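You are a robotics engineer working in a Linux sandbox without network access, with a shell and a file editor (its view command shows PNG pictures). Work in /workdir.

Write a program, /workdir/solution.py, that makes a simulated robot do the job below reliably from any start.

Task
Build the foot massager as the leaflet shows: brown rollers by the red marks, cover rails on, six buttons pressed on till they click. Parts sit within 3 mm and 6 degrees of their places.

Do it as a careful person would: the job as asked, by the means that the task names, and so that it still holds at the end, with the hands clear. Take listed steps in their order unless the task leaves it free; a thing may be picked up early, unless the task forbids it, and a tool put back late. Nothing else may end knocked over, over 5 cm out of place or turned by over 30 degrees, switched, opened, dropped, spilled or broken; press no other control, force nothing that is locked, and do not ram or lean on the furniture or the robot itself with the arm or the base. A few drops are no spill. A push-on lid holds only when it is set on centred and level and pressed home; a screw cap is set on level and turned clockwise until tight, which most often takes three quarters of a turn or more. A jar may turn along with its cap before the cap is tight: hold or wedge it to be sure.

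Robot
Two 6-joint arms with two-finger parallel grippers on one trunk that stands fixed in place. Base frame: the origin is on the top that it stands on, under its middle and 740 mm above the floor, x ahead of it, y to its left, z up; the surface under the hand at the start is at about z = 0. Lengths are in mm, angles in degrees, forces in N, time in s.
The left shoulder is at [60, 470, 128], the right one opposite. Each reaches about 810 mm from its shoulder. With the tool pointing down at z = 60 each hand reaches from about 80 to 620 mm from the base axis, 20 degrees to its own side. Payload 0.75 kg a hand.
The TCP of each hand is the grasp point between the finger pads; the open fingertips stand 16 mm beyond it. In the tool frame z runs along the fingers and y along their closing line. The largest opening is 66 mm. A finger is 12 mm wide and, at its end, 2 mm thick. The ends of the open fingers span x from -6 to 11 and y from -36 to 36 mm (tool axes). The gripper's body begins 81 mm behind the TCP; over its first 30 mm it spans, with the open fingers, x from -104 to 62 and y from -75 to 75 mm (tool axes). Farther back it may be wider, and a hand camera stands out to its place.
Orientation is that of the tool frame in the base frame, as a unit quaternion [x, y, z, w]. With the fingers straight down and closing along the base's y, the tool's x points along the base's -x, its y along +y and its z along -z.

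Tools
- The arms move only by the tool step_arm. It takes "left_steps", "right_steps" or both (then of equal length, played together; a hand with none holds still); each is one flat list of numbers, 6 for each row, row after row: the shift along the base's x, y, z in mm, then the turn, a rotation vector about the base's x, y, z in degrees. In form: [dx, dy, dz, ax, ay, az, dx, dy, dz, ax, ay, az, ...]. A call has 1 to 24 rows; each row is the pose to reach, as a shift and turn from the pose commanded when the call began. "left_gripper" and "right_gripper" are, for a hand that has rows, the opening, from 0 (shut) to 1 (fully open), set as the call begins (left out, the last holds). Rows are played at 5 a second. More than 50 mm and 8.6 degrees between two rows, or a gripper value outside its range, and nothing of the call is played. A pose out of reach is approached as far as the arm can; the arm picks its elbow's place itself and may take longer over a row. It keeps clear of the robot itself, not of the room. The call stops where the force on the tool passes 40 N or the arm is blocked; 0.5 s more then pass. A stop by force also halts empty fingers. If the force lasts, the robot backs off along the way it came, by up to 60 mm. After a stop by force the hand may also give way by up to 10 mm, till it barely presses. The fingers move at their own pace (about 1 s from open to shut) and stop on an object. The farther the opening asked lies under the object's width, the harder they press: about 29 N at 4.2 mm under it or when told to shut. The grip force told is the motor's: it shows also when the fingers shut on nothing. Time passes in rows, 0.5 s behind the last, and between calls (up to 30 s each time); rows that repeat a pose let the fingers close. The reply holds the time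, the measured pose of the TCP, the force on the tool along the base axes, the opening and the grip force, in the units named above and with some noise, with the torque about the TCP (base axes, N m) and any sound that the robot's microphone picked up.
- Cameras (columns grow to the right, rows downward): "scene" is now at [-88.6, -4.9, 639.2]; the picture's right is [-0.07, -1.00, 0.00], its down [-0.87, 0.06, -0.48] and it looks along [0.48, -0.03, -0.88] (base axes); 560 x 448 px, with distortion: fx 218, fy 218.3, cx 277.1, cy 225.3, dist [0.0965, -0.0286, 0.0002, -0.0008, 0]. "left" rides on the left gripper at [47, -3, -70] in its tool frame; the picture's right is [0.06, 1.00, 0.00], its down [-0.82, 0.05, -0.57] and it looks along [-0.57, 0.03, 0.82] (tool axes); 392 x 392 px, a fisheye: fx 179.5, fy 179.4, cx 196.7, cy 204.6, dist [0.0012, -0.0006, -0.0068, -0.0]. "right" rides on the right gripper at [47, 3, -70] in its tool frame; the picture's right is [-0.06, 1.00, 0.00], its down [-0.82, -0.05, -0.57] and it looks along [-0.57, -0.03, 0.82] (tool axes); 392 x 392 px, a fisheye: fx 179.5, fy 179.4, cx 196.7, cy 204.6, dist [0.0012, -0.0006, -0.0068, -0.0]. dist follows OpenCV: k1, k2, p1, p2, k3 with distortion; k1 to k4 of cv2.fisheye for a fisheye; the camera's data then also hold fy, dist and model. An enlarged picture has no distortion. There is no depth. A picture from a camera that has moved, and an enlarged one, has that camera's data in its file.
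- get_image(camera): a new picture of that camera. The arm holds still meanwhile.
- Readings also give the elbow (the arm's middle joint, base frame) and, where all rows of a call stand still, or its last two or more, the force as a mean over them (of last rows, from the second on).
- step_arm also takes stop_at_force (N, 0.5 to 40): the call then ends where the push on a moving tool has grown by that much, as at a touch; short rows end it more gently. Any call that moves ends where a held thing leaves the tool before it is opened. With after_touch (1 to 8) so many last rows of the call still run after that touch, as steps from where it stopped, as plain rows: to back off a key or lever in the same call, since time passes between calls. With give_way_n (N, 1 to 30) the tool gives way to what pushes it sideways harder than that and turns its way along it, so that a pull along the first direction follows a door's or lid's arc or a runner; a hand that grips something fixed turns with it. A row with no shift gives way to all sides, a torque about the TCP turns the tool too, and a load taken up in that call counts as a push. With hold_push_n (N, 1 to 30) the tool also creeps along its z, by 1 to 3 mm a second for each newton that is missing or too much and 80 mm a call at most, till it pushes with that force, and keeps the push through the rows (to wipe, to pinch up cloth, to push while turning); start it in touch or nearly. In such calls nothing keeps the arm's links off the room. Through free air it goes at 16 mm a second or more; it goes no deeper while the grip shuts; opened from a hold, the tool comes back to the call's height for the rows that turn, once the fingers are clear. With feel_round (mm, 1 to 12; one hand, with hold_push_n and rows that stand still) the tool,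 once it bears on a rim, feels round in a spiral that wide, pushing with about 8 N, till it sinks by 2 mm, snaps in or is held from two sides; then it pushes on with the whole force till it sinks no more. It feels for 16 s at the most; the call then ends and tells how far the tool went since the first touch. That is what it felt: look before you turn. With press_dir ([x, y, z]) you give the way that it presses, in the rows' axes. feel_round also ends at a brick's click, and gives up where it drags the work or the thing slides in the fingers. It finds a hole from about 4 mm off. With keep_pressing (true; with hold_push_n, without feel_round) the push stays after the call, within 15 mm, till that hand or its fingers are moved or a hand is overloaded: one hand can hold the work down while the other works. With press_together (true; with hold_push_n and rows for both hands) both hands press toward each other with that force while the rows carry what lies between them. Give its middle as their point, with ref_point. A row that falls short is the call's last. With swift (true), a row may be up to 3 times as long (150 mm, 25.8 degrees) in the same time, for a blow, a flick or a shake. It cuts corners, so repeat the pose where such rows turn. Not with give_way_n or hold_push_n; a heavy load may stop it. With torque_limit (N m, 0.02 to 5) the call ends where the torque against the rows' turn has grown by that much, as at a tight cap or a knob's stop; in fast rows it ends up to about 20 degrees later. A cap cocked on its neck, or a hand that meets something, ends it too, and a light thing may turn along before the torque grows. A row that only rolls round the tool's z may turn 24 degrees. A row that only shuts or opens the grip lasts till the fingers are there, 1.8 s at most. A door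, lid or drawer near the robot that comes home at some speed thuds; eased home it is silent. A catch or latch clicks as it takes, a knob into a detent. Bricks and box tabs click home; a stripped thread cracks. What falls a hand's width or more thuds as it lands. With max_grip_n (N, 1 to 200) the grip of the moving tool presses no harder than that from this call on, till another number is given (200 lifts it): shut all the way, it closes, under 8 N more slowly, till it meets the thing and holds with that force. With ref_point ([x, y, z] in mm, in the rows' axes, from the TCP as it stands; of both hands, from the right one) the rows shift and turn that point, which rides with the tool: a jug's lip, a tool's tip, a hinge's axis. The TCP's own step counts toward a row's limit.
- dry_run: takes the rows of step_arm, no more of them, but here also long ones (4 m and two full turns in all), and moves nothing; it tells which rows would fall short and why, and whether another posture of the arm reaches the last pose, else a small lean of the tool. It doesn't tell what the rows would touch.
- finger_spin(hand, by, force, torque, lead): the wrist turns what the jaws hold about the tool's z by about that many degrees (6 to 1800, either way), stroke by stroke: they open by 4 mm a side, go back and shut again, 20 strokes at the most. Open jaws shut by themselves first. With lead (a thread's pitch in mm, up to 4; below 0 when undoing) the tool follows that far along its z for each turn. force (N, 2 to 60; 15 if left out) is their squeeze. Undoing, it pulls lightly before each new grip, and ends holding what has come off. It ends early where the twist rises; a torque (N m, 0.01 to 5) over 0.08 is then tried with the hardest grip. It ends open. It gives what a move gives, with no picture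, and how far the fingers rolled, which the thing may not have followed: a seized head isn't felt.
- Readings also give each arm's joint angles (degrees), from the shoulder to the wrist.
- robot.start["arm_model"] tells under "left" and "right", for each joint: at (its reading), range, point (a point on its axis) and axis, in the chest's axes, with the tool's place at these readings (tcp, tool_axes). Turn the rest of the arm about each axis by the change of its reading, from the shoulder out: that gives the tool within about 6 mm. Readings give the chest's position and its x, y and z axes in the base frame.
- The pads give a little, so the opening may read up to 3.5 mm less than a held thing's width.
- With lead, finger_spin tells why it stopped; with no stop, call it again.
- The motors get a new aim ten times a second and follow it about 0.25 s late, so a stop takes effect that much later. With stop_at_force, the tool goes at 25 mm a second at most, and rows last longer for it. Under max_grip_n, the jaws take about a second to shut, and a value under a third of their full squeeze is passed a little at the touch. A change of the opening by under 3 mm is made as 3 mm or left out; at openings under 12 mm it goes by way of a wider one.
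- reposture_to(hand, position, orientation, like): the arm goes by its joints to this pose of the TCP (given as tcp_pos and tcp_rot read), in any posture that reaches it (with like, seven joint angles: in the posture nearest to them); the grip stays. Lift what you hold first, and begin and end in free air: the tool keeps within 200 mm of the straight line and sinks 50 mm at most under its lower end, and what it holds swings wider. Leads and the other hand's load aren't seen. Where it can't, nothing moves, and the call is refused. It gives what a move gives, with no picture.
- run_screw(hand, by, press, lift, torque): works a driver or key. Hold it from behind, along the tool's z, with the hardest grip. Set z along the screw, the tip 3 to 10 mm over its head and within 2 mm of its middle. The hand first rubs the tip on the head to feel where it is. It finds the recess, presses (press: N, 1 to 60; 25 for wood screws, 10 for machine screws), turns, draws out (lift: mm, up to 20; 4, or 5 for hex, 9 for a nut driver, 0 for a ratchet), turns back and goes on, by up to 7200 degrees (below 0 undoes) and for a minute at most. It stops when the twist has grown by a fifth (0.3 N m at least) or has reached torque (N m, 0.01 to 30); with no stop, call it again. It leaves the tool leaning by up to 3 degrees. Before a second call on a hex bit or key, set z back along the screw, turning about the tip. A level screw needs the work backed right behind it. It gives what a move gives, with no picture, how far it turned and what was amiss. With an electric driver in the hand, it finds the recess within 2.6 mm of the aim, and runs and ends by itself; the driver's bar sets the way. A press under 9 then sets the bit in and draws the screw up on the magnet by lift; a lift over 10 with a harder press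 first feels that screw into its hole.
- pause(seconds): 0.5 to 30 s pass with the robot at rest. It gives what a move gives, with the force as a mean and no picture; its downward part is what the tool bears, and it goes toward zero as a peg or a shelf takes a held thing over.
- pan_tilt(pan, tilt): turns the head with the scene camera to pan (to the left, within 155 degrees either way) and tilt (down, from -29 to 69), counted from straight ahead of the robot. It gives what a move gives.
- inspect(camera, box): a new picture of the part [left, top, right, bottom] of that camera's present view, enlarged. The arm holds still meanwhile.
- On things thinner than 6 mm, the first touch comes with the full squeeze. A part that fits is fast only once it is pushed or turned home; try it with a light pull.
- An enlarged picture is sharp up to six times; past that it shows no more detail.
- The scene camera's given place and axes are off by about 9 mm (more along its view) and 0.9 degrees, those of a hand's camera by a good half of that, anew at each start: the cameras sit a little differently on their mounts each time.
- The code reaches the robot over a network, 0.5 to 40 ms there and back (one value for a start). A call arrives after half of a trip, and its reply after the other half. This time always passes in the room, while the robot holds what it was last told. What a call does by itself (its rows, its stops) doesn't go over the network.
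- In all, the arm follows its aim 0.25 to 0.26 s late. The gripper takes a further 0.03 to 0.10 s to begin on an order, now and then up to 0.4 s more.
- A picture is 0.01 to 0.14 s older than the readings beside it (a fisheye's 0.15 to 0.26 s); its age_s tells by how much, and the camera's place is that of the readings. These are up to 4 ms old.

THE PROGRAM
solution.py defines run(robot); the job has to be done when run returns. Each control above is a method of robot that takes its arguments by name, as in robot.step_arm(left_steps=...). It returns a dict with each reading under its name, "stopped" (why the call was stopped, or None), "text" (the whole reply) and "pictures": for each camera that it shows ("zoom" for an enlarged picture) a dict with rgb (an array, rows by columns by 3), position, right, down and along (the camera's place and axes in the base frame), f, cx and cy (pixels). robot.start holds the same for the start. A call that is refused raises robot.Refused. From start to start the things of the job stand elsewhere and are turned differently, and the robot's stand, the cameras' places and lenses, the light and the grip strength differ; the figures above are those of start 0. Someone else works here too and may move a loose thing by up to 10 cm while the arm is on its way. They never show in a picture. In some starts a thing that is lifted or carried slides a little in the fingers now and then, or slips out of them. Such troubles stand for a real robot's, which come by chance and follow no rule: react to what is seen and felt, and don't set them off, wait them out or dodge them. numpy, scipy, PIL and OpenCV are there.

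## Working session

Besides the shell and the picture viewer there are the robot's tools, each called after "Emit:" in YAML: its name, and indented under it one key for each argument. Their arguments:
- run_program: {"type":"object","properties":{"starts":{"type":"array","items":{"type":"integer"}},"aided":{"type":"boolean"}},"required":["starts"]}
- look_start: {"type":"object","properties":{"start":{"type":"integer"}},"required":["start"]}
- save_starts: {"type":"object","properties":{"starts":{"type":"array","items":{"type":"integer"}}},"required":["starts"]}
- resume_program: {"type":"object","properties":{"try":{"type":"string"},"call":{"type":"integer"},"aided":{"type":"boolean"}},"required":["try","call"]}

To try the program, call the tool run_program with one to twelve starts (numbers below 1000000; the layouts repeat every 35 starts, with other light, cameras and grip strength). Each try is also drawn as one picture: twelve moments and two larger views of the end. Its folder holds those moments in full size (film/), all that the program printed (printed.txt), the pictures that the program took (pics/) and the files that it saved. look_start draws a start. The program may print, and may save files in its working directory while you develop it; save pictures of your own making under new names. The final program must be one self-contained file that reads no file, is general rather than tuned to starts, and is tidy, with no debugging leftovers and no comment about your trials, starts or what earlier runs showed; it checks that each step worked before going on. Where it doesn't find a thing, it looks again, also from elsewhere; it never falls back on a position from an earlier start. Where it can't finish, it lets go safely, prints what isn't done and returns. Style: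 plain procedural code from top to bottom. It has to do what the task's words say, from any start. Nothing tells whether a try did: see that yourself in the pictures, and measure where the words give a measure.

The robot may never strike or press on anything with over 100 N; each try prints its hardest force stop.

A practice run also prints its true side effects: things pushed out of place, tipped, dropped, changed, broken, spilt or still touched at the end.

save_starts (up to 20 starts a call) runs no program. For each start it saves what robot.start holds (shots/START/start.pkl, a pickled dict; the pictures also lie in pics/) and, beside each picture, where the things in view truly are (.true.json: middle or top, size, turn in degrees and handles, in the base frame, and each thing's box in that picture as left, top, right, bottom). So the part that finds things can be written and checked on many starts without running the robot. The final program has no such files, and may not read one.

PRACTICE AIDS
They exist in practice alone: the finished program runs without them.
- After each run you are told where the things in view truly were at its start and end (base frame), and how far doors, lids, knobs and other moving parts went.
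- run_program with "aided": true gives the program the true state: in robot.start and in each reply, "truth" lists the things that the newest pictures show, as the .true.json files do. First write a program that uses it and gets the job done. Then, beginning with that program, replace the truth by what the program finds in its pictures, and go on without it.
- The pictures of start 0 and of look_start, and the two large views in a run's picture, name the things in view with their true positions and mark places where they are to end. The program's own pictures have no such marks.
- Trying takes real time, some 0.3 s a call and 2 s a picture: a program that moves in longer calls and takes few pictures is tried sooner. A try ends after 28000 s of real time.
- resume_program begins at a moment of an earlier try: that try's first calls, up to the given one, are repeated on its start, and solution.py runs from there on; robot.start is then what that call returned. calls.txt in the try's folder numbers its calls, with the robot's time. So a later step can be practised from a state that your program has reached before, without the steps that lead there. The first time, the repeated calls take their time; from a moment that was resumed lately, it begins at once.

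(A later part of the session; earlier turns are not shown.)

Emit:
run_program:
  starts: [5,12]

```text
start 5: the program ran to its end; ended at 2091 s after 1398 calls; force stops 0; side effects: none; picture: runs/019_start5/film.png
truly, at the start (base frame, mm): roller frame middle [355.0, 27.0, 29.0], turned 93.0 degrees; smooth foot roller middle [365.0, 281.0, 23.0], turned -91.0 degrees; ribbed foot roller middle [233.0, 283.0, 23.0], turned -91.0 degrees; knobbed foot roller middle [464.0, 290.0, 23.0], turned -5.0 degrees; ribbed foot roller middle [299.0, 282.0, 23.0], turned -91.0 degrees; smooth foot roller middle [323.0, -200.0, 23.0], turned -90.0 degrees; ribbed foot roller middle [487.0, -210.0, 23.0], turned -91.0 degrees; knobbed foot roller middle [143.0, -78.0, 16.0], turned 27.0 degrees; ribbed foot roller middle [389.0, -200.0, 23.0], turned -90.0 degrees; cover rail middle [332.0, 362.0, 14.0], turned -91.0 degrees; cover rail middle [333.0, 413.0, 14.0], turned -91.0 degrees; cover rail middle [355.0, -281.0, 14.0], turned -90.0 degrees; wooden button middle [101.0, -320.0, 9.0], turned -135.0 degrees; wooden button middle [279.0, -362.0, 12.0], turned -29.0 degrees; wooden button middle [336.0, -397.0, 10.0], turned 167.0 degrees; wooden button middle [380.0, -333.0, 17.0], turned -90.0 degrees
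truly, at the end (base frame, mm): roller frame middle [354.0, 25.0, 29.0], turned 93.0 degrees; smooth foot roller middle [419.0, 84.0, 31.0], turned -86.0 degrees; ribbed foot roller middle [282.0, 76.0, 31.0], turned -87.0 degrees; knobbed foot roller middle [328.0, 79.0, 31.0], turned -87.0 degrees; ribbed foot roller middle [374.0, 81.0, 31.0], turned -87.0 degrees; smooth foot roller middle [426.0, -25.0, 31.0], turned 93.0 degrees; ribbed foot roller middle [289.0, -33.0, 31.0], turned 93.0 degrees; knobbed foot roller middle [335.0, -31.0, 31.0], turned 93.0 degrees; ribbed foot roller middle [380.0, -28.0, 31.0], turned 93.0 degrees; cover rail middle [348.0, 136.0, 42.0], turned -87.0 degrees; cover rail middle [354.0, 25.0, 42.0], turned -87.0 degrees; cover rail middle [361.0, -85.0, 42.0], turned -86.0 degrees; wooden button middle [454.0, -80.0, 57.0], turned -26.0 degrees; wooden button middle [440.0, 142.0, 57.0], turned 122.0 degrees; wooden button middle [255.0, 131.0, 57.0], turned 107.0 degrees; wooden button middle [268.0, -91.0, 57.0], turned 3.0 degrees
[-1.01 -0.42 -1.22 -0.36 -0.47 -0.12] agr 0.75 sh 0.98
[1371 2057s]    f263_button (4.7 0.1 7.4|0 158) moved [-0.02 -0.01  0.08  0.    0.    0.  ] agr 0.90
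[1371 2057s]   held True (4.8 0.1 7.4|0 158) open 19.4
[1372 2057s]   f264_frame (350.6 28.0 -0.4|93 90) moved [-0.33  0.14 -0.09 -0.16 -0.21  0.04] agr 0.77 sh 0.96
[1376 2063s]   settle True [ 0.32 -0.04 -0.46  0.46  0.07  0.57]
[1385 2075s]    SOUND ['heard: snap']
[1385 2075s]   lower [ 1.17  0.44  0.03 -0.01  0.35 -0.54] [ 2.13 -1.46  9.4 ]
[1385 2075s]   press True [ 2.13 -1.46  9.4 ] (444.5 33.9 57.4|-47 0)
[1389 2081s]    f265_button (443.0 33.2 56.3|-146 0) moved [-0.39 -0.27 -0.1   0.   -0.    0.  ] agr 1.18
[1389 2081s]   sits True
[1389 2081s]  fit_on -> True
[1398 2091s]  f266_frame (351.3 27.9 -1.4|94 90) moved [ 6.28  0.36 -1.42 -0.09  1.09  1.58] agr 0.78 sh 0.86
[1398 2091s] survey True [('but', 488, 37), ('but', 481, 156), ('but', 496, -83), ('but', 557, -101), ('but', 557, -65)]
Not done: []
                                                                                                                                                                                                                                                                                                                                                                                                                                                                                                                                                                                                                                                                                                                                                                                                                                                                                                                                                                                                                                                                                                                                                                                                                                                                                                                                                                                                                                                                                                                                                            
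real 1035 s, cpu 107

start 12: the program ran to its end; ended at 559 s after 370 calls; force stops 0; side effects: none; picture: runs/019_start12/film.png
truly, at the start (base frame, mm): roller frame middle [228.0, 7.0, 29.0], turned 0.0 degrees; smooth foot roller middle [368.0, 268.0, 23.0], turned -96.0 degrees; ribbed foot roller middle [237.0, 281.0, 23.0], turned -96.0 degrees; knobbed foot roller middle [502.0, 168.0, 15.0], turned -108.0 degrees; ribbed foot roller middle [303.0, 275.0, 23.0], turned -96.0 degrees; smooth foot roller middle [323.0, -200.0, 23.0], turned -90.0 degrees; ribbed foot roller middle [513.0, -128.0, 15.0], turned 92.0 degrees; knobbed foot roller middle [175.0, -146.0, 19.0], turned 176.0 degrees; ribbed foot roller middle [389.0, -200.0, 23.0], turned -90.0 degrees; cover rail middle [343.0, 352.0, 14.0], turned -96.0 degrees; cover rail middle [349.0, 402.0, 14.0], turned -96.0 degrees; cover rail middle [355.0, -281.0, 14.0], turned -90.0 degrees; wooden button middle [159.0, -361.0, 9.0], turned 47.0 degrees; wooden button middle [280.0, -333.0, 17.0], turned -90.0 degrees; wooden button middle [343.0, -325.0, 17.0], turned 128.0 degrees; wooden button middle [380.0, -333.0, 17.0], turned -90.0 degrees
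truly, at the end (base frame, mm): roller frame middle [228.0, 9.0, 29.0], turned 0.0 degrees; smooth foot roller middle [284.0, -60.0, 31.0], turned -180.0 degrees; ribbed foot roller middle [173.0, 78.0, 31.0], turned -180.0 degrees; knobbed foot roller middle [284.0, 33.0, 31.0], turned 0.0 degrees; ribbed foot roller middle [283.0, -13.0, 31.0], turned -180.0 degrees; smooth foot roller middle [174.0, -60.0, 31.0], turned 0.0 degrees; ribbed foot roller middle [513.0, -128.0, 15.0], turned 92.0 degrees; knobbed foot roller middle [173.0, 32.0, 31.0], turned 0.0 degrees; ribbed foot roller middle [174.0, -14.0, 31.0], turned 0.0 degrees; cover rail middle [343.0, 352.0, 14.0], turned -96.0 degrees; cover rail middle [349.0, 402.0, 14.0], turned -96.0 degrees; cover rail middle [355.0, -281.0, 14.0], turned -90.0 degrees; wooden button middle [159.0, -361.0, 9.0], turned 47.0 degrees; wooden button middle [280.0, -333.0, 17.0], turned -90.0 degrees; wooden button middle [343.0, -325.0, 17.0], turned 128.0 degrees; wooden button middle [380.0, -333.0, 17.0], turned -90.0 degrees
358 531s] survey True [('rai', 351, 353), ('rai', 356, 406), ('rai', 358, -283), ('rib', 517, -130), ('but', 160, -359), ('but', 344, -324), ('but', 433, -353), ('but', 281, -331), ('but', 381, -334), ('but', 484, -334)]
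[364 531s]  f102_frame (231.8 9.9 0.1|0 90) moved [-3.24 -0.14  0.09  0.04 -0.01  0.04] agr 0.75 sh 0.79
[364 531s] survey True [('rai', 351, 353), ('rai', 356, 406), ('rai', 358, -283), ('rib', 517, -130), ('but', 281, -331), ('but', 344, -324), ('but', 160, -359), ('but', 433, -353), ('but', 381, -334), ('but', 484, -334)]
[370 531s]  f103_frame (231.7 9.9 0.2|0 90) moved [-3.3  -0.14  0.19  0.03  0.01  0.04] agr 0.75 sh 0.78
[370 531s] survey True [('rai', 351, 353), ('rai', 356, 406), ('rai', 358, -283), ('rib', 517, -130), ('but', 344, -324), ('but', 160, -359), ('but', 433, -353), ('but', 281, -331), ('but', 381, -334), ('but', 484, -334)]
Not done: ['ribbed', 'rail', 'rail', 'rail', 'button', 'button', 'button', 'button', 'button', 'button']
                                                                                                                                                                                                                                                                                                                                                                                                                                                                                                                                                                                                                                                                                                                                                                                                                                                                                                                                                                                                                                                                                                                                                                                                                                                                                                                                                                                                                                                                                                                                                            
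real 296 s, cpu 76
```

```bash
cd /workdir; cat > dev/sum.sh <<'E'
#!/bin/sh
# compact view of a run's log
grep -v "f[0-9]*_\(frame\|button\|rail\|smooth\|ribbed\|green\) (\|held True\|sits True\|^ *$\|SOUND \['heard: snap" runs/$1/printed.txt | sed 's/  */ /g; s/\[ /[/g' | cut -c1-${2:-120}
E
chmod +x dev/sum.sh; dev/sum.sh 019_start5 | grep -v "settle True" | cut -c1-105
```

```text
[9 8s] survey True [('rai', 336, 366), ('rai', 361, -280), ('rai', 338, 418), ('rib', 235, 286), ('rib', 
[44 84s] survey True [('rai', 336, 366), ('rai', 361, -280), ('rai', 338, 418), ('rib', 302, 286), ('rib'
[50 84s] survey True [('rai', 353, -280), ('rai', 331, 418), ('rai', 328, 366), ('rib', 228, 286), ('rib'
[50 84s] calibrate True [array([-0.46, 0.38, -0.05, 2.15, 1.38, 1.72]), array([0.68, 0.04, -0.07, -0.89, 
[50 84s] TAKE smooth (361.8 286.4 23.7|90 90)
[61 109s] take -> ('left', 'direct', 'cost 0.3', 'tilt 0', 'open', 29.7)
[82 136s] lower [1.87 0.12 0.96 0. 0.04 0.2 ] [5.88 -4.37 9.87]
[87 142s] fit_on -> True
[87 142s] TAKE smooth (319.8 -200.0 23.7|90 90)
[101 166s] take -> ('right', 'direct', 'cost 0.9', 'tilt 8', 'open', 29.5)
[124 202s] lower [1.21 0.04 0.46 0. -0.29 0.09] [3.3 1.2 9.32]
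[129 209s] fit_on -> True
[129 209s] TAKE ribbed (295.1 286.4 23.7|90 90)
[142 232s] take -> ('left', 'direct', 'cost 0.2', 'tilt 0', 'open', 29.7)
[159 254s] lower [0.7 1.07 9.14 -0.02 0.02 0.1 ] [-1.33 3.74 11.31]
[171 270s] settle False [-0.15 -0.12 1.91 -5.57 -2.81 -0.09]
[179 281s] lower [0.54 0.9 5.36 -5.08 -3.42 -0.23] [-0.38 3.22 6.65]
[194 301s] lower [0.39 -0.23 -0.77 -0.18 0.49 -0.11] [-0.1 -1.12 4. ]
[199 307s] fit_on -> True
[199 307s] TAKE ribbed (386.5 -197.6 23.7|90 90)
[210 327s] take -> ('right', 'direct', 'cost 0.5', 'tilt 0', 'open', 29.7)
[232 362s] lower [0.57 -0.71 0.21 -0.44 0.1 0.06] [1.57 1.55 4.67]
[237 369s] fit_on -> True
[237 369s] TAKE green (142.6 -75.0 15.7|27 90)
[247 387s] take -> ('right', 'direct', 'cost 0.3', 'tilt 1', 'open', 29.5)
[266 412s] lower [-0.43 -0.23 -0.06 -0.27 0.21 0.11] [-1.67 -3.12 5.19]
[271 419s] fit_on -> True
[271 419s] TAKE green (475.3 297.6 15.7|0 90)
[286 454s] take -> ('left', 'direct', 'cost 0.1', 'tilt 1', 'open', 29.5)
[307 482s] lower [0.01 0.23 -0.37 -1.08 -0.63 -0.27] [-2.16 3.84 6.28]
[312 489s] fit_on -> True
[312 489s] TAKE ribbed (228.5 286.4 23.7|90 90)
[325 507s] take -> ('left', 'direct', 'cost 0.2', 'tilt 1', 'open', 29.3)
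[344 532s] lower [-0.38 0.03 0.1 -0.78 -0.4 -0.01] [-0.41 3.78 8.12]
[349 538s] fit_on -> True
[349 538s] TAKE ribbed (485.3 -207.4 23.7|90 90)
[361 560s] take -> ('right', 'direct', 'cost 0.3', 'tilt 1', 'open', 29.5)
[377 586s] settle False [0.4 0.73 0.79 -0.3 -0.11 -0.04]
[387 599s] lower [-0.26 0.59 0.44 0.35 -0.06 0.18] [-0.8 1.15 10.29]
[392 605s] fit_on -> True
[392 605s] TAKE rail (353.9 -280.9 14.0|0 90)
[398 615s] take -> None
[406 620s] survey True [('rai', 328, 366), ('rai', 328, -263), ('rai', 331, 418), ('but', 334, -396), ('b
[406 620s] TAKE rail (328.8 -263.3 14.0|0 90)
[419 638s] take -> ('right', 'direct', 'cost 0.1', 'tilt 1', 'open', 20.9)
[441 661s] lower [0.27 0.22 0.45 0.92 0.23 0.09] [1. 0.93 3.21]
[448 667s] fit_on -> True
[448 667s] TAKE rail (328.8 366.2 14.0|0 90)
[462 686s] take -> ('left', 'direct', 'cost 0.1', 'tilt 0', 'open', 20.9)
[481 705s] settle False [-1.33 0.31 -0.76 -0.28 -0.2 -0.13]
[485 711s] lower [0.32 -0.87 19.9 -1.09 -0.19 -0.27] [0.42 -1.17 12.58]
[499 726s] settle False [-0.73 0.59 -0.48 0.98 0.63 0.22]
[508 738s] lower [-0.86 -0.43 -0.35 -0.45 0.46 -0.14] [-3.22 -0.98 3.42]
[515 744s] fit_on -> True
[515 744s] TAKE rail (331.4 418.8 14.0|0 90)
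[529 761s] take -> ('left', 'direct', 'cost 0.3', 'tilt 1', 'open', 20.9)
[548 781s] settle False [0.27 0.1 0.71 0.01 -0.31 -0.33]
[552 786s] lower [0.04 -0.97 21.4 -0.82 0.16 0.18] [1.23 -2.91 9.15]
[574 813s] lower [-0.28 0.38 2.39 -1.28 0.18 -0.31] [-3.11 5.32 16.64]
[581 819s] fit_on -> True
[581 819s] TAKE button (334.7 -396.9 9.0|0 0)
[595 846s] take -> ('right', 'direct', 'cost 1.6', 'tilt 15', 'open', 21.1)
[614 873s] lower [1.22 0.99 3.49 0.57 0.3 0.68] [1.66 3.43 9.58]
[622 884s] press False [3.46 5.62 18.13] (272.6 -79.7 50.1|-102 3)
[624 889s] held False (-2.0 2.1 14.6|-0 165) open 16.1
[624 889s] fit_on -> False
[628 902s] held False (-2.0 2.1 14.6|-0 165) open 16.1
[631 907s] lower [-0.04 -0.67 -0.02 -0.49 -0.3 -0.07] [-0.25 -2.38 1.17]
[634 913s] set_down -> True (110.0 79.3 9.0|0 0)
[634 913s] TAKE button (110.0 79.3 9.0|0 0)
[649 943s] take -> ('left', 'relay', 'cost 7.3', 'tilt 37', 'open', 19.4)
[660 962s] lower [-0.04 0.06 0.41 -1.02 -1.34 -1.1 ] [0.28 -0.86 1.83]
[663 967s] set_down -> True (109.3 180.8 9.0|0 0)
[663 967s] TAKE button (109.3 180.8 9.0|0 0)
[677 992s] take -> ('left', 'direct', 'cost 1.5', 'tilt 15', 'open', 19.8)
[695 1014s] lower [0.1 0.75 -1.71 -0.76 0.42 0.68] [1.04 -1.98 1.41]
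[697 1016s] press True [-1.2 0.77 10.55] (252.4 132.6 55.2|30 1)
[701 1022s] fit_on -> True
[701 1022s] TAKE button (376.7 -332.0 17.0|0 0)
[716 1047s] take -> ('right', 'direct', 'cost 1.7', 'tilt 15', 'open', 19.8)
[731 1068s] lower [0.8 0.25 7.03 0.22 0.79 -1.86] [1.56 4.2 10.32]
[752 1093s] lower [-0.37 0.31 -0.33 0.5 0.53 -1.21] [-0.1 1.84 1.77]
[755 1097s] press True [-1.47 0.99 15.15] (264.2 -89.1 53.0|-98 0)
[759 1103s] fit_on -> True
[759 1103s] TAKE button (429.2 -332.0 17.0|0 0)
[774 1127s] take -> ('right', 'direct', 'cost 1.8', 'tilt 15', 'open', 19.8)
[790 1149s] lower [0.74 0.81 5.41 0.27 -0.56 -0.71] [-0.27 -2.1 9.99]
[813 1186s] lower [0.79 1.2 5.37 0.44 0.15 0.89] [0.69 2.99 10.26]
[828 1205s] lower [0.62 0.74 5.84 0.55 0.21 1.87] [0.58 1.29 7.52]
[838 1218s] lower [0.27 0.45 11.19 0.03 0.5 0.31] [-0.09 -0.86 1.47]
[850 1234s] settle False [-1.09 -0.4 0.57 0.28 0.45 0.9 ]
[856 1241s] lower [-0.11 1.05 5.42 0.62 0.04 1.77] [-0.32 1.73 9.38]
[871 1261s] lower [0.84 1.21 5.34 0.49 0.22 1.13] [-0.43 -1.3 7.92]
[887 1282s] lower [0.82 0.36 5.57 0.31 0.42 1.64] [-0.48 -1.98 6.78]
[888 1284s] fit_on -> False
[900 1308s] lower [-0.28 -0.55 -0.67 0.01 -0.22 -0.74] [-0.27 1.1 2.2 ]
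[903 1314s] set_down -> True (89.6 79.7 9.0|0 0)
[903 1314s] TAKE button (89.6 79.7 9.0|0 0)
[920 1352s] take -> ('left', 'direct', 'cost 1.5', 'tilt 15', 'open', 19.6)
[935 1372s] settle False [0.41 1.59 -2.32 0.44 0.69 0.31]
[938 1376s] lower [-1.05 -1.06 7.13 0.07 0.63 -0.45] [-0.32 0.15 2.43]
[957 1401s] lower [0.53 0.43 0.23 0.03 0.67 -1.29] [1.38 0.04 2.53]
[959 1404s] press True [-0.25 3.99 11.54] (258.7 22.5 56.1|2 0)
[963 1410s] fit_on -> True
[963 1410s] TAKE button (279.1 -361.5 9.0|0 0)
[980 1447s] take -> ('right', 'direct', 'cost 1.9', 'tilt 14', 'open', 19.4)
[995 1468s] settle False [0.51 0.99 0.94 -0.16 0.01 -0.17]
[1003 1480s] lower [1.97 -1.66 0.26 -0.01 0.59 0.23] [-0.67 -3.1 2.75]
[1011 1490s] press False [-10.59 -12.48 28.83] (454.2 -78.5 57.3|-122 1)
[1031 1518s] lower [1.76 -2.24 0.01 0.47 0.22 0.92] [5.87 2.47 3.34]
[1039 1529s] press False [-10.17 -12. 28.97] (454.1 -78.3 57.5|-120 1)
[1055 1551s] lower [0.83 -0.92 0.02 0.12 0.32 0.36] [1.34 -0.06 6.57]
[1063 1562s] press False [-11.05 -11.81 30.66] (454.0 -78.0 57.3|-139 1)
[1078 1583s] lower [1.74 -0.02 6.27 0.34 0.22 0.21] [0.3 -0.91 4.64]
[1087 1595s] lower [0.21 -0.08 9.28 0.08 -0.11 0.32] [-2.87 -3.19 0.86]
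[1104 1617s] lower [1.05 -1.09 0.78 0.06 0.69 -0.21] [6.04 3.53 3.57]
[1112 1628s] press False [-6.82 -8.72 30.79] (453.8 -79.0 57.5|-117 1)
[1129 1652s] lower [1.73 -1.32 0.66 0.09 0.42 0.58] [3.35 0.42 9.82]
[1137 1662s] press False [-9.4 -11.84 29.54] (453.9 -78.5 57.6|-128 1)
[1138 1667s] fit_on -> False
[1148 1687s] lower [0.15 -0.81 -1.47 -0.03 -0.35 -0.48] [0.56 2.18 1.27]
[1151 1693s] set_down -> True (90.2 79.2 9.0|0 0)
[1151 1693s] TAKE button (90.2 79.2 9.0|0 0)
[1168 1730s] settle False [0.08 -1.31 0.69 0.61 0.03 -0.27]
[1171 1735s] take -> ('left', 'direct', 'cost 1.6', 'tilt 16', 'open', 19.8)
[1183 1750s] lower [0.82 -1.3 6.72 -0.34 0.18 0.14] [-1.93 0.67 6.74]
[1196 1767s] lower [0.37 0.4 0.12 -0.15 0.45 -0.12] [-0.62 1.3 1.77]
[1199 1771s] press True [-5.76 5.17 13.33] (436.7 144.3 54.6|84 0)
[1203 1777s] fit_on -> True
[1203 1777s] TAKE button (494.0 -384.2 9.0|0 0)
[1218 1806s] take -> ('right', 'relay', 'cost 12.0', 'tilt 30', 'open', 19.8)
[1228 1822s] lower [0.66 0.03 0.17 0.32 -0.08 -0.1 ] [-0.39 0.09 3.03]
[1231 1828s] set_down -> True (170.7 -120.0 10.5|119 90)
[1231 1828s] TAKE button (97.1 -318.5 9.0|0 0)
[1246 1856s] take -> ('right', 'direct', 'cost 1.9', 'tilt 21', 'open', 19.8)
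[1261 1876s] lower [1.44 1.14 9.64 0.64 -0.34 0.76] [0.97 2.1 10.62]
[1269 1886s] lower [1.76 -0.33 9.95 0.11 0.2 -0.4 ] [1.44 2.01 9.54]
[1282 1903s] lower [0.07 1.4 10.32 0.3 0.19 0.34] [-1.63 -1.34 4.27]
[1294 1918s] lower [0.97 -0.94 2.29 0.14 0.59 0.84] [-2.06 -2.79 7.56]
[1295 1919s] press True [-3.76 -4.87 9.37] (451.6 -79.2 57.7|-39 1)
[1299 1925s] fit_on -> True
[1299 1925s] TAKE button (170.7 -120.0 10.5|119 90)
[1312 1949s] take -> ('right', 'relay', 'cost 11.8', 'tilt 30', 'open', 19.8)
[1322 1966s] lower [0.47 0.32 0.61 0.57 1.16 -0.81] [-0.43 -0.64 1.5 ]
[1325 1972s] set_down -> True (150.5 -99.6 10.5|-31 90)
[1325 1972s] TAKE button (150.5 -99.6 10.5|-31 90)
[1339 1998s] take -> ('right', 'relay', 'cost 7.6', 'tilt 29', 'open', 19.6)
[1347 2013s] lower [-0.66 -1.01 -2.7 -0.73 0.09 0.23] [-0.96 -3.19 1.73]
[1350 2019s] set_down -> True (209.3 179.0 9.0|0 0)
[1350 2019s] TAKE button (209.3 179.0 9.0|0 0)
[1365 2050s] take -> ('left', 'direct', 'cost 1.8', 'tilt 22', 'open', 19.4)
[1385 2075s] lower [1.17 0.44 0.03 -0.01 0.35 -0.54] [2.13 -1.46 9.4 ]
[1385 2075s] press True [2.13 -1.46 9.4 ] (444.5 33.9 57.4|-47 0)
[1389 2081s] fit_on -> True
[1398 2091s] survey True [('but', 488, 37), ('but', 481, 156), ('but', 496, -83), ('but', 557, -101), ('b
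Not done: []
real 1035 s, cpu 107
```

```bash
cd /workdir; export OMP_NUM_THREADS=1; awk -F'[][ ]' '{print}' runs/019_start5/printed.txt | sed 's/  */ /g' | awk '{n=substr($1,2)+0; if ((n>=581&&n<=624)||(n>=759&&n<=815)||(n>=963&&n<=1012)) print}' | grep "f[0-9]*_\|held" | cut -c1-110
```

```text
[581 819s] f125_rail (352.4 28.9 41.8|-177 90) moved [-0.07 -0.22 0.76 -0.1 -1.59 0.05] agr 0.94
[587 834s] f126_button (336.3 -394.6 13.7|-131 0) moved [ 1.57 2.22 4.66 0. -0. 0. ] agr 0.98
[587 834s] f127_button (336.2 -394.4 14.0|174 0) moved [ 1.45 2.47 5.04 -0. -0. 0. ] agr 0.91
[590 838s] f128_button (335.9 -395.1 13.5|97 0) moved [-0.25 -0.66 -0.58 -0. -0. -0. ] agr 0.87
[595 846s] f129_button (-2.0 2.0 14.6|-0 165) moved [-5.58 2.04 6.45 -0. 0.01 -0. ] agr 0.81
[595 846s] held True (-2.0 2.0 14.6|-0 165) open 21.1
[599 856s] f130_button (-3.4 1.7 16.3|-0 165) moved [-1.33 -0.39 1.7 -0. -0. -0. ] agr 0.65
[599 856s] held True (-2.1 2.1 14.6|-0 165) open 21.1
[600 856s] f131_frame (353.0 27.7 -0.8|93 90) moved [ 1.4 -1.38 -0.32 -0.18 -0.91 0.06] agr 0.73 sh 0.95
[602 858s] f132_button (0.2 0.9 12.2|-0 165) moved [ 2.3 -1.18 -2.41 0. -0. 0. ] agr 0.74
[602 858s] held True (-2.0 2.1 14.6|-0 165) open 21.1
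[603 858s] f133_frame (353.1 27.4 -0.8|93 90) moved [ 0.06 -0.33 0.06 0.11 -0. 0.04] agr 0.73 sh 0.90
[624 889s] held False (-2.0 2.1 14.6|-0 165) open 16.1
[759 1103s] f160_button (264.8 -89.1 54.8|104 0) moved [-0.53 0.54 -1.07 -0. 0. -0. ] agr 1.18
[764 1112s] f161_button (430.8 -329.3 18.7|45 0) moved [ 1.64 2.68 1.73 -0. 0. -0. ] agr 1.28
[764 1112s] f162_button (430.8 -329.3 18.7|-180 0) moved [ 1.63 2.66 1.74 0. -0. 0. ] agr 1.25
[767 1117s] f163_button (430.4 -329.6 18.2|15 0) moved [-0.35 -0.29 -0.59 -0. 0. -0. ] agr 1.32
[774 1127s] f164_button (3.4 0.6 7.8|-0 165) moved [-0.42 0.62 0.49 -0. 0. -0. ] agr 1.18
[774 1127s] held True (3.4 0.6 7.8|-0 165) open 19.8
[777 1134s] f165_button (2.0 0.2 9.6|-0 165) moved [-1.35 -0.39 1.79 0. 0. -0. ] agr 0.88
[777 1134s] held True (3.3 0.6 7.8|-0 165) open 19.8
[778 1134s] f166_frame (352.0 26.3 -0.4|93 90) moved [-0.16 -0.16 0.86 0.67 0.23 -0.14] agr 0.75 sh 0.76
[780 1136s] f167_button (2.0 0.2 9.6|-0 165) moved [-1.3 -0.35 1.83 -0. -0. 0. ] agr 0.89
[780 1136s] held True (2.0 0.2 9.6|-0 165) open 19.8
[781 1136s] f168_frame (352.2 25.7 -0.4|93 90) moved [ 0.27 -0.52 0.03 -0.09 0.09 -0.08] agr 0.72 sh 0.78
[796 1166s] f169_button (1.8 0.2 9.7|0 165) moved [-0.22 0.03 0.06 0. 0. -0. ] agr 1.10
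[796 1166s] held True (1.9 0.3 9.5|-0 165) open 19.8
[797 1166s] f170_frame (351.5 26.2 -1.3|93 90) moved [-0.74 0.44 -0.94 -0.3 -0.18 0.16] agr 0.76 sh 0.92
[799 1168s] f171_button (1.9 0.3 9.4|-0 165) moved [ 0.07 0.02 -0.13 0. -0. 0. ] agr 1.08
[799 1168s] held True (1.9 0.3 9.5|-0 165) open 19.8
[800 1168s] f172_frame (351.8 25.6 -1.1|93 90) moved [ 0.3 -0.56 0.25 -0.02 0.21 -0.07] agr 0.76 sh 0.92
[963 1410s] f194_button (257.1 21.9 56.3|177 0) moved [-0.43 -0.17 -1.01 -0. 0. -0. ] agr 1.20
[971 1431s] f195_button (279.6 -359.1 13.2|-128 0) moved [ 0.43 2.33 4.19 0. -0. 0. ] agr 1.37
[971 1431s] f196_button (279.6 -359.1 13.2|-175 0) moved [ 0.42 2.35 4.22 0. -0. 0. ] agr 1.29
[974 1438s] f197_button (279.1 -359.8 12.4|-87 0) moved [-0.49 -0.65 -0.79 0. 0. -0. ] agr 1.31
[980 1447s] f198_button (1.9 0.7 6.1|-0 165) moved [-0.69 0.66 -1.51 -0. 0. 0. ] agr 1.07
[980 1447s] held True (1.9 0.7 6.1|-0 165) open 19.4
[983 1454s] f199_button (2.2 -0.1 5.4|-0 165) moved [ 0.35 -0.76 -0.68 -0. -0. -0. ] agr 0.80
[983 1454s] held True (1.9 0.5 6.0|-0 165) open 19.4
[984 1454s] f200_frame (352.0 28.3 0.1|93 90) moved [ 1.23 1.09 -1.01 0.11 0.18 0.17] agr 0.76 sh 0.89
[986 1456s] f201_button (2.3 -0.1 5.0|-0 165) moved [ 0.42 -0.61 -0.95 -0. 0. -0. ] agr 0.74
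[986 1456s] held True (1.9 0.5 5.9|-0 165) open 19.4
[987 1456s] f202_frame (352.2 28.2 0.4|93 90) moved [ 0.27 -0.1 0.25 0.01 -0.04 -0.07] agr 0.74 sh 0.87
```

```bash
cd /workdir; ls; wc -l src/*.py dev/tail.py; cat mk.sh; cat src/00_head.py src/10_geometry.py src/20_shapes.py
```

```text
__pycache__
dev
mk.sh
old
pics
runs
shots
solution.py
src
start0
tools.py
v
   39 src/00_head.py
   63 src/10_geometry.py
  160 src/20_shapes.py
  199 src/30_edges.py
  131 src/40_arm.py
  129 src/50_survey.py
  302 src/60_room.py
  144 src/70_plan.py
  273 src/80_job.py
   75 dev/tail.py
 1515 total
#!/bin/sh
cd /workdir; if [ "$1" = final ]; then cat src/*.py > solution.py; else cat src/*.py dev/tail.py $1 > solution.py; fi; python3 -m py_compile solution.py
"""Builds the foot massager: eight rollers into the frame, three rails over them, six buttons on the pegs.

Lengths are in mm and angles in degrees. A pose is a 4 x 4 matrix. A thing is a dict with its kind and
its pose. The own x of a roller, rail or button runs along its length or axis (a button's from the hole
to the dome). The frame's own x runs along the rollers, and its red marks lie towards its own -y.
"""
import itertools

import cv2
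import numpy as np
from numpy.linalg import inv, norm
from scipy.optimize import least_squares
from scipy.spatial.transform import Rotation

ROWS = ("smooth", "ribbed", "green", "ribbed")
ROLLERS = ("smooth", "ribbed", "green")
WALLS, SLOTS, PEGS = (-111.3, 0.0, 111.3), (-68.25, -22.75, 22.75, 68.25), (-93.2, 93.2)
PLATE_TOP, SLOT_FLOOR, AXLE_HEIGHT, WALL_TOP, PEG_TOP = 11.6, 26.3, 30.4, 35.6, 57.0

SHOULDER, UPPER_ARM, FOREARM, WRIST_TO_TOOL = (60.0, 470.0, 128.0), (59.5, 0.0, 300.0), 300.0, 199.7
LOWEST, HIGHEST = np.array([-165, -95, 30, -120, 12, -167]), np.array([165, 67, 171, 120, 122, 167])
SAG, PLAY = np.array([0, -0.87, -0.27, 0, -0.07, 0]), np.array([0.2, 0.85, 0.5, 0.22, 0.25, 0.3])
PARK, TRAVEL_HEIGHT = (260, 420, 280), 85
UP = np.array([0.0, 0.0, 1.0])
DOWN = np.diag([-1.0, 1.0, -1.0])
RESTING = {"smooth": 15.7, "ribbed": 15.7, "green": 15.7, "rail": 6.0, "button": 9.0}
WIDTHS = {"smooth": 31.5, "ribbed": 31.5, "green": 31.5, "rail": 22.0, "button": 21.0}
UPRIGHT = dict.fromkeys(RESTING, np.eye(3)) | {"button": np.array([[0, 0, -1], [0, 1, 0], [1, 0, 0.0]])}
REDNESS = {"smooth": 0.7, "ribbed": 0.7, "green": -0.7, "rail": 0.7, "button": 0.7, "axle": -0.7, "mat": -0.7}
GATES = {"smooth": 21.5, "ribbed": 21.5, "green": 21.5, "rail": 23.5, "button": 11.5}
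AIMS = dict.fromkeys(ROLLERS, (1.3, 1.3, 0.4, 0.4, 0.4, 1)) | {"rail": (1.6, 1.6, 0.4, 0.6, 0.6, 3),
                                                               "button": (1.5, 1.5, 0.4, 0.3, 0.3, 0.05)}
MISSES = ((0, 0, 0), (0, 0, 0), (1.3, 0, 0), (-1.3, 0, 0), (0, 1.2, 0), (0, -1.2, 0), (0, 0, 0))
FINGER_MIDDLE, RELAY, CARE = 3.6, 3.0, 1.5
LEAFLET_HALF, MAT_HALF = (3, 214, 153), (145, 105, 4)
CELL = 2.5
CELLS = np.stack(np.meshgrid(np.arange(-10, 690, CELL), np.arange(-510, 600, CELL), 0, indexing="ij"), -1)[:, :, 0]


# ---------------------------------------------------------------- poses

def turn(vector):
    """Rotation matrices of rotation vectors."""
    vector = np.asarray(vector, float)
    return Rotation.from_rotvec(vector.reshape(-1, 3), degrees=True).as_matrix().reshape(vector.shape + (3,))


def about(axis, angle):
    """Rotation matrices about "x", "y" or "z"."""
    return turn(np.multiply.outer(angle, np.eye(3)["xyz".index(axis)]))


def pose(R=np.eye(3), p=(0, 0, 0)):
    T = np.zeros(np.broadcast_shapes(np.shape(R)[:-2], np.shape(p)[:-1]) + (4, 4))
    T[..., :3, :3], T[..., :3, 3], T[..., 3, 3] = R, p, 1
    return T


def twist(x):
    """The pose of a shift and a turn, given as six numbers."""
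    x = np.asarray(x, float)
    return pose(turn(x[..., 3:]), x[..., :3])


def gap(T1, T0):
    """Shift and turn, along the outer axes, that lead from T0 to T1."""
    R = T1[..., :3, :3] @ np.swapaxes(T0[..., :3, :3], -1, -2)
    vector = Rotation.from_matrix(R.reshape(-1, 3, 3)).as_rotvec(degrees=True).reshape(R.shape[:-1])
    return np.concatenate([T1[..., :3, 3] - T0[..., :3, 3], vector], -1)


def moved(T, x):
    """T after a shift, and a turn about its own origin, along the outer axes."""
    x = np.asarray(x, float)
    return pose(turn(x[..., 3:]) @ T[..., :3, :3], T[..., :3, 3] + x[..., :3])


def raised(T, height):
    return pose(T[..., :3, :3], T[..., :3, 3] + height * UP)


def carry(T, points):
    points = np.asarray(points, float)
    return points @ np.swapaxes(T[..., :3, :3], -1, -2) + (T[:3, 3] if T.ndim == 2 else T[..., None, :3, 3])


def unit(v):
    return v / (norm(v, axis=-1, keepdims=True) + 1e-12)


def angle_between(a, b):
    return np.degrees(np.arccos(np.clip((unit(a) * unit(b)).sum(-1), -1, 1)))


def heading(v):
    return np.degrees(np.arctan2(v[..., 1], v[..., 0]))


def grid(*axes):
    return np.stack(np.meshgrid(*axes, indexing="ij"), -1).reshape(-1, len(axes)).astype(float)


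# ---------------------------------------------------------------- shapes

def body_profile(kind):
    """Places along the axis of a turned part's body, and its radius there."""
    if kind == "button":
        corners = np.array(BUTTON_SECTION)
        return np.array([np.interp(np.arange(0, len(corners) - 0.9, 0.2), range(len(corners)), c) for c in corners.T])
    s = np.linspace(-BODY_END, BODY_END, 73)
    inner, outer, shape = BODIES[kind]
    if kind == "smooth":
        return s, np.interp(abs(s), [shape, BODY_END], [outer, inner])
    return s, inner + (outer - inner) * abs(np.sin(np.pi * s / RIBS[kind])) ** shape


BUTTON_SECTION = ((-9, 9.0), (-6.4, 10.45), (3.3, 10.45), (7.1, 8.0), (9.2, 0.1))
BODIES = {"smooth": (13.8, 15.9, 31.2), "ribbed": (13.3, 16.0, 1), "green": (13.3, 15.8, 0.8)}
BODY_END = 43.55
RIBS = {"ribbed": BODY_END / 6, "green": BODY_END / 3}
PROFILES = {kind: body_profile(kind) for kind in ROLLERS + ("button",)}
AXLE_END, AXLE_RADIUS, RAIL_HALF, RAIL_HOLE, BUTTON_HOLE, PEG_RADIUS = 53.0, 3.25, (105, 11, 5.9), 4.6, 4.3, 3.95
FINGERTIP = 14.2


def finger_section(back):
    """The span of a finger in the tool's x, and outwards from the opening, so far behind its tip."""
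    return -1.35 - 0.363 * back, 8.63 + 0.19 * back + 0.7 * np.maximum(back - 45, 0), 0.1 * back, 1.6 + 0.457 * back


def thing_size(thing):
    """How far the thing reaches from its origin."""
    if "half" in thing:
        return norm(thing["half"])
    return {"button": 14, "frame": 170, "rail": 108, "fingers": 110}.get(thing["kind"], 56)


def box_distance(P, half, middle=(0, 0, 0)):
    d = np.abs(P - middle) - half
    return np.maximum(np.maximum(d[..., 0], d[..., 1]), d[..., 2])


def distance(thing, points):
    """About how far the points lie from the thing; below zero inside it."""
    P = carry(inv(thing["pose"]), points)
    kind, x, y, z = thing["kind"], P[..., 0], P[..., 1], P[..., 2]
    if kind in PROFILES:
        s, r = PROFILES[kind]
        body = np.maximum(np.hypot(y, z) - np.interp(x, s, r), abs(x) - s[-1])
        if kind == "button":
            return np.maximum(body, norm(P, axis=-1) - 12.2)
        return np.minimum(body, np.maximum(np.hypot(y, z) - AXLE_RADIUS, abs(x) - AXLE_END))
    if kind == "rail":
        return np.maximum(box_distance(P, RAIL_HALF), RAIL_HOLE - np.hypot(abs(x) - PEGS[1], y))
    if kind == "frame":
        x, y = np.minimum(abs(x), abs(abs(x) - WALLS[2])), abs(y)
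        beside = np.minimum(np.minimum(abs(y - SLOTS[2]), abs(y - SLOTS[3])) - 4.8, 105 - y)
        teeth = np.maximum(np.maximum(-beside, z - WALL_TOP), z - WALL_TOP + 2 - beside)
        wall = np.maximum(np.maximum(x - 11, y - 105), np.minimum(z - SLOT_FLOOR, teeth))
        peg = np.maximum(np.hypot(x, y - PEGS[1]) - PEG_RADIUS, z - PEG_TOP)
        return np.minimum(np.minimum(wall, peg), box_distance(P, (123, 105, PLATE_TOP)))
    if kind == "fingers":
        y, back = abs(y) - thing["opening"] / 2, FINGERTIP - z
        x0, x1, y0, y1 = finger_section(back)
        slider = box_distance(np.stack([x, y, back], -1), (25, 20, 20), (-1, 27, 69))
        return np.minimum(slider, np.max([-back, back - 50, x0 - x, x - x1, y0 - y, y - y1], axis=0))
    if kind == "post":
        return np.maximum(np.hypot(x, y) - thing["half"][0], abs(z) - thing["half"][2])
    return box_distance(P, thing["half"])


def lines(ends, step):
    """Points along straight edges, and the edges' directions."""
    points, directions = [], []
    for a, b in np.array(ends, float):
        count = max(2, int(norm(b - a) / step))
        points.append(a + np.outer(np.arange(1, count + 1) / (count + 1), b - a))
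        directions.append(np.tile(unit(b - a), (count, 1)))
    return np.concatenate(points), np.concatenate(directions)


def circle(middle, radius, axis, count):
    a = np.radians(np.arange(count) * 360 / count)
    ring = np.roll(np.stack([0 * a, np.cos(a), np.sin(a)], 1), "xyz".index(axis), 1)
    return middle + radius * ring, np.cross(np.eye(3)["xyz".index(axis)], ring)


def turned_contour(s, r, eye, steps=48):
    """Where the rays from the eye graze a body turned about x, and the contour's direction there."""
    ds, dr = np.repeat(np.diff(s), 2), np.repeat(np.diff(r), 2)
    a = np.radians(np.linspace(0, 360, steps + 1))
    ring, axis = np.stack([0 * a, np.cos(a), np.sin(a)], 1), np.array([1.0, 0, 0])
    P = np.repeat(s, 2)[1:-1, None, None] * axis + np.repeat(r, 2)[1:-1, None, None] * ring
    N = unit(ds[:, None, None] * ring - dr[:, None, None] * axis)
    facing, both, found = ((eye - P) * N).sum(2), np.concatenate([P, N], 2), []
    for i, j in ((np.s_[:-1], np.s_[1:]), (np.s_[::2, :-1], np.s_[::2, 1:])):
        at = facing[i] * facing[j] < 0
        t = (facing[i][at] / (facing[i][at] - facing[j][at]))[:, None]
        found.append(both[i][at] * (1 - t) + both[j][at] * t)
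    P, N = np.split(np.concatenate(found), 2, 1)
    return P, unit(np.cross(N, eye - P))


def frame_edges():
    ends = []
    for s in (-1, 1):
        for z in (1, PLATE_TOP - 1):
            ends += [[(-121, 106 * s, z), (121, 106 * s, z)], [(124 * s, -103, z), (124 * s, 103, z)]]
        ends += [[(19 * s, y, 11.8), (92.3 * s, y, 11.8)] for y in (-103.3, -91.2)]
        ends += [[(x * s, -103.3, 11.8), (x * s, -91.2, 11.8)] for x in (19, 92.3)]
    teeth = list(zip([-105] + [y + 4.8 for y in SLOTS], [y - 4.8 for y in SLOTS] + [105]))
    for wall in WALLS:
        for x in (wall - 11, wall + 11):
            ends.append([(x, -105, PLATE_TOP), (x, 105, PLATE_TOP)])
            ends += [[(x, a + 2, WALL_TOP), (x, b - 2, WALL_TOP)] for a, b in teeth]
            ends += [[(x, y - 4.8, SLOT_FLOOR), (x, y + 4.8, SLOT_FLOOR)] for y in SLOTS]
        across = [(y, z) for a, b in teeth for y, z in ((a, WALL_TOP - 2), (a + 2, WALL_TOP),
                                                        (b, WALL_TOP - 2), (b - 2, WALL_TOP))]
        across += [(y + d, SLOT_FLOOR) for y in SLOTS for d in (-4.8, 4.8)]
        ends += [[(wall - 11, y, z), (wall + 11, y, z)] for y, z in across]
    return lines(ends, 5)


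FRAME_EDGES = frame_edges()


def outline(thing, eye):
    """Points on the edges that the thing shows to the eye, and the edges' directions, in its own axes."""
    kind, eye = thing["kind"], carry(inv(thing["pose"]), eye)
    if kind == "button":
        s, r = PROFILES[kind]
        pieces = [turned_contour(np.r_[s[0], s, s[-1]], np.r_[0, r, 0], eye, 72)]
        if eye[0] < s[0]:
            pieces += [circle([s[0], 0, 0], radius, "x", 24) for radius in (BUTTON_HOLE, r[0])]
    elif kind in ROLLERS:
        s, r = PROFILES[kind]
        end_s = np.r_[np.linspace(s[-1], AXLE_END - 1, 7), AXLE_END, AXLE_END]
        end_r = np.r_[[AXLE_RADIUS] * 7, AXLE_RADIUS - 1, 0]
        pieces = [turned_contour(np.r_[-end_s[::-1], s, end_s], np.r_[end_r[::-1], r, end_r], eye)]
        if abs(eye[0]) > s[-1] + 8:
            pieces.append(circle([np.sign(eye[0]) * s[-1], 0, 0], r[-1], "x", 24))
    elif kind == "rail":
        corners = grid(*[(-1, 1)] * 3) * RAIL_HALF
        pieces = [lines([(a, b) for a, b in itertools.combinations(corners, 2) if (a != b).sum() == 1], 3)]
        pieces += [circle([x, 0, np.sign(eye[2]) * RAIL_HALF[2]], RAIL_HOLE, "z", 24) for x in PEGS]
    elif kind == "mat":
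        corners = np.multiply([(1, 1, 1), (1, -1, 1), (-1, -1, 1), (-1, 1, 1)], MAT_HALF)
        pieces = [lines(list(zip(corners, np.roll(corners, 1, 0))), 3)]
    elif kind == "frame":
        pieces = [FRAME_EDGES]
        for x, y in grid(WALLS, PEGS):
            side = PEG_RADIUS * unit(np.cross(UP, eye - [x, y, 0]))
            ends = [[[x, y, WALL_TOP + 1] + d, [x, y, PEG_TOP] + d] for d in (side, -side)]
            pieces.append(lines(ends, 4))
    else:
        tip, outer, inner = finger_section(0), finger_section(30), finger_section(45)
        path = np.array([(outer[1], outer[3], -30), (tip[1], tip[3], 0), (tip[1], tip[2], 0), (tip[0], tip[2], 0),
                         (inner[0], inner[2], -45)]) + [0, thing["opening"] / 2, FINGERTIP]
        pieces = [lines(list(zip(side, side[1:])), 0.8) for side in (path, path * [1, -1, 1])]
    return [np.concatenate(part) for part in zip(*pieces)]
```

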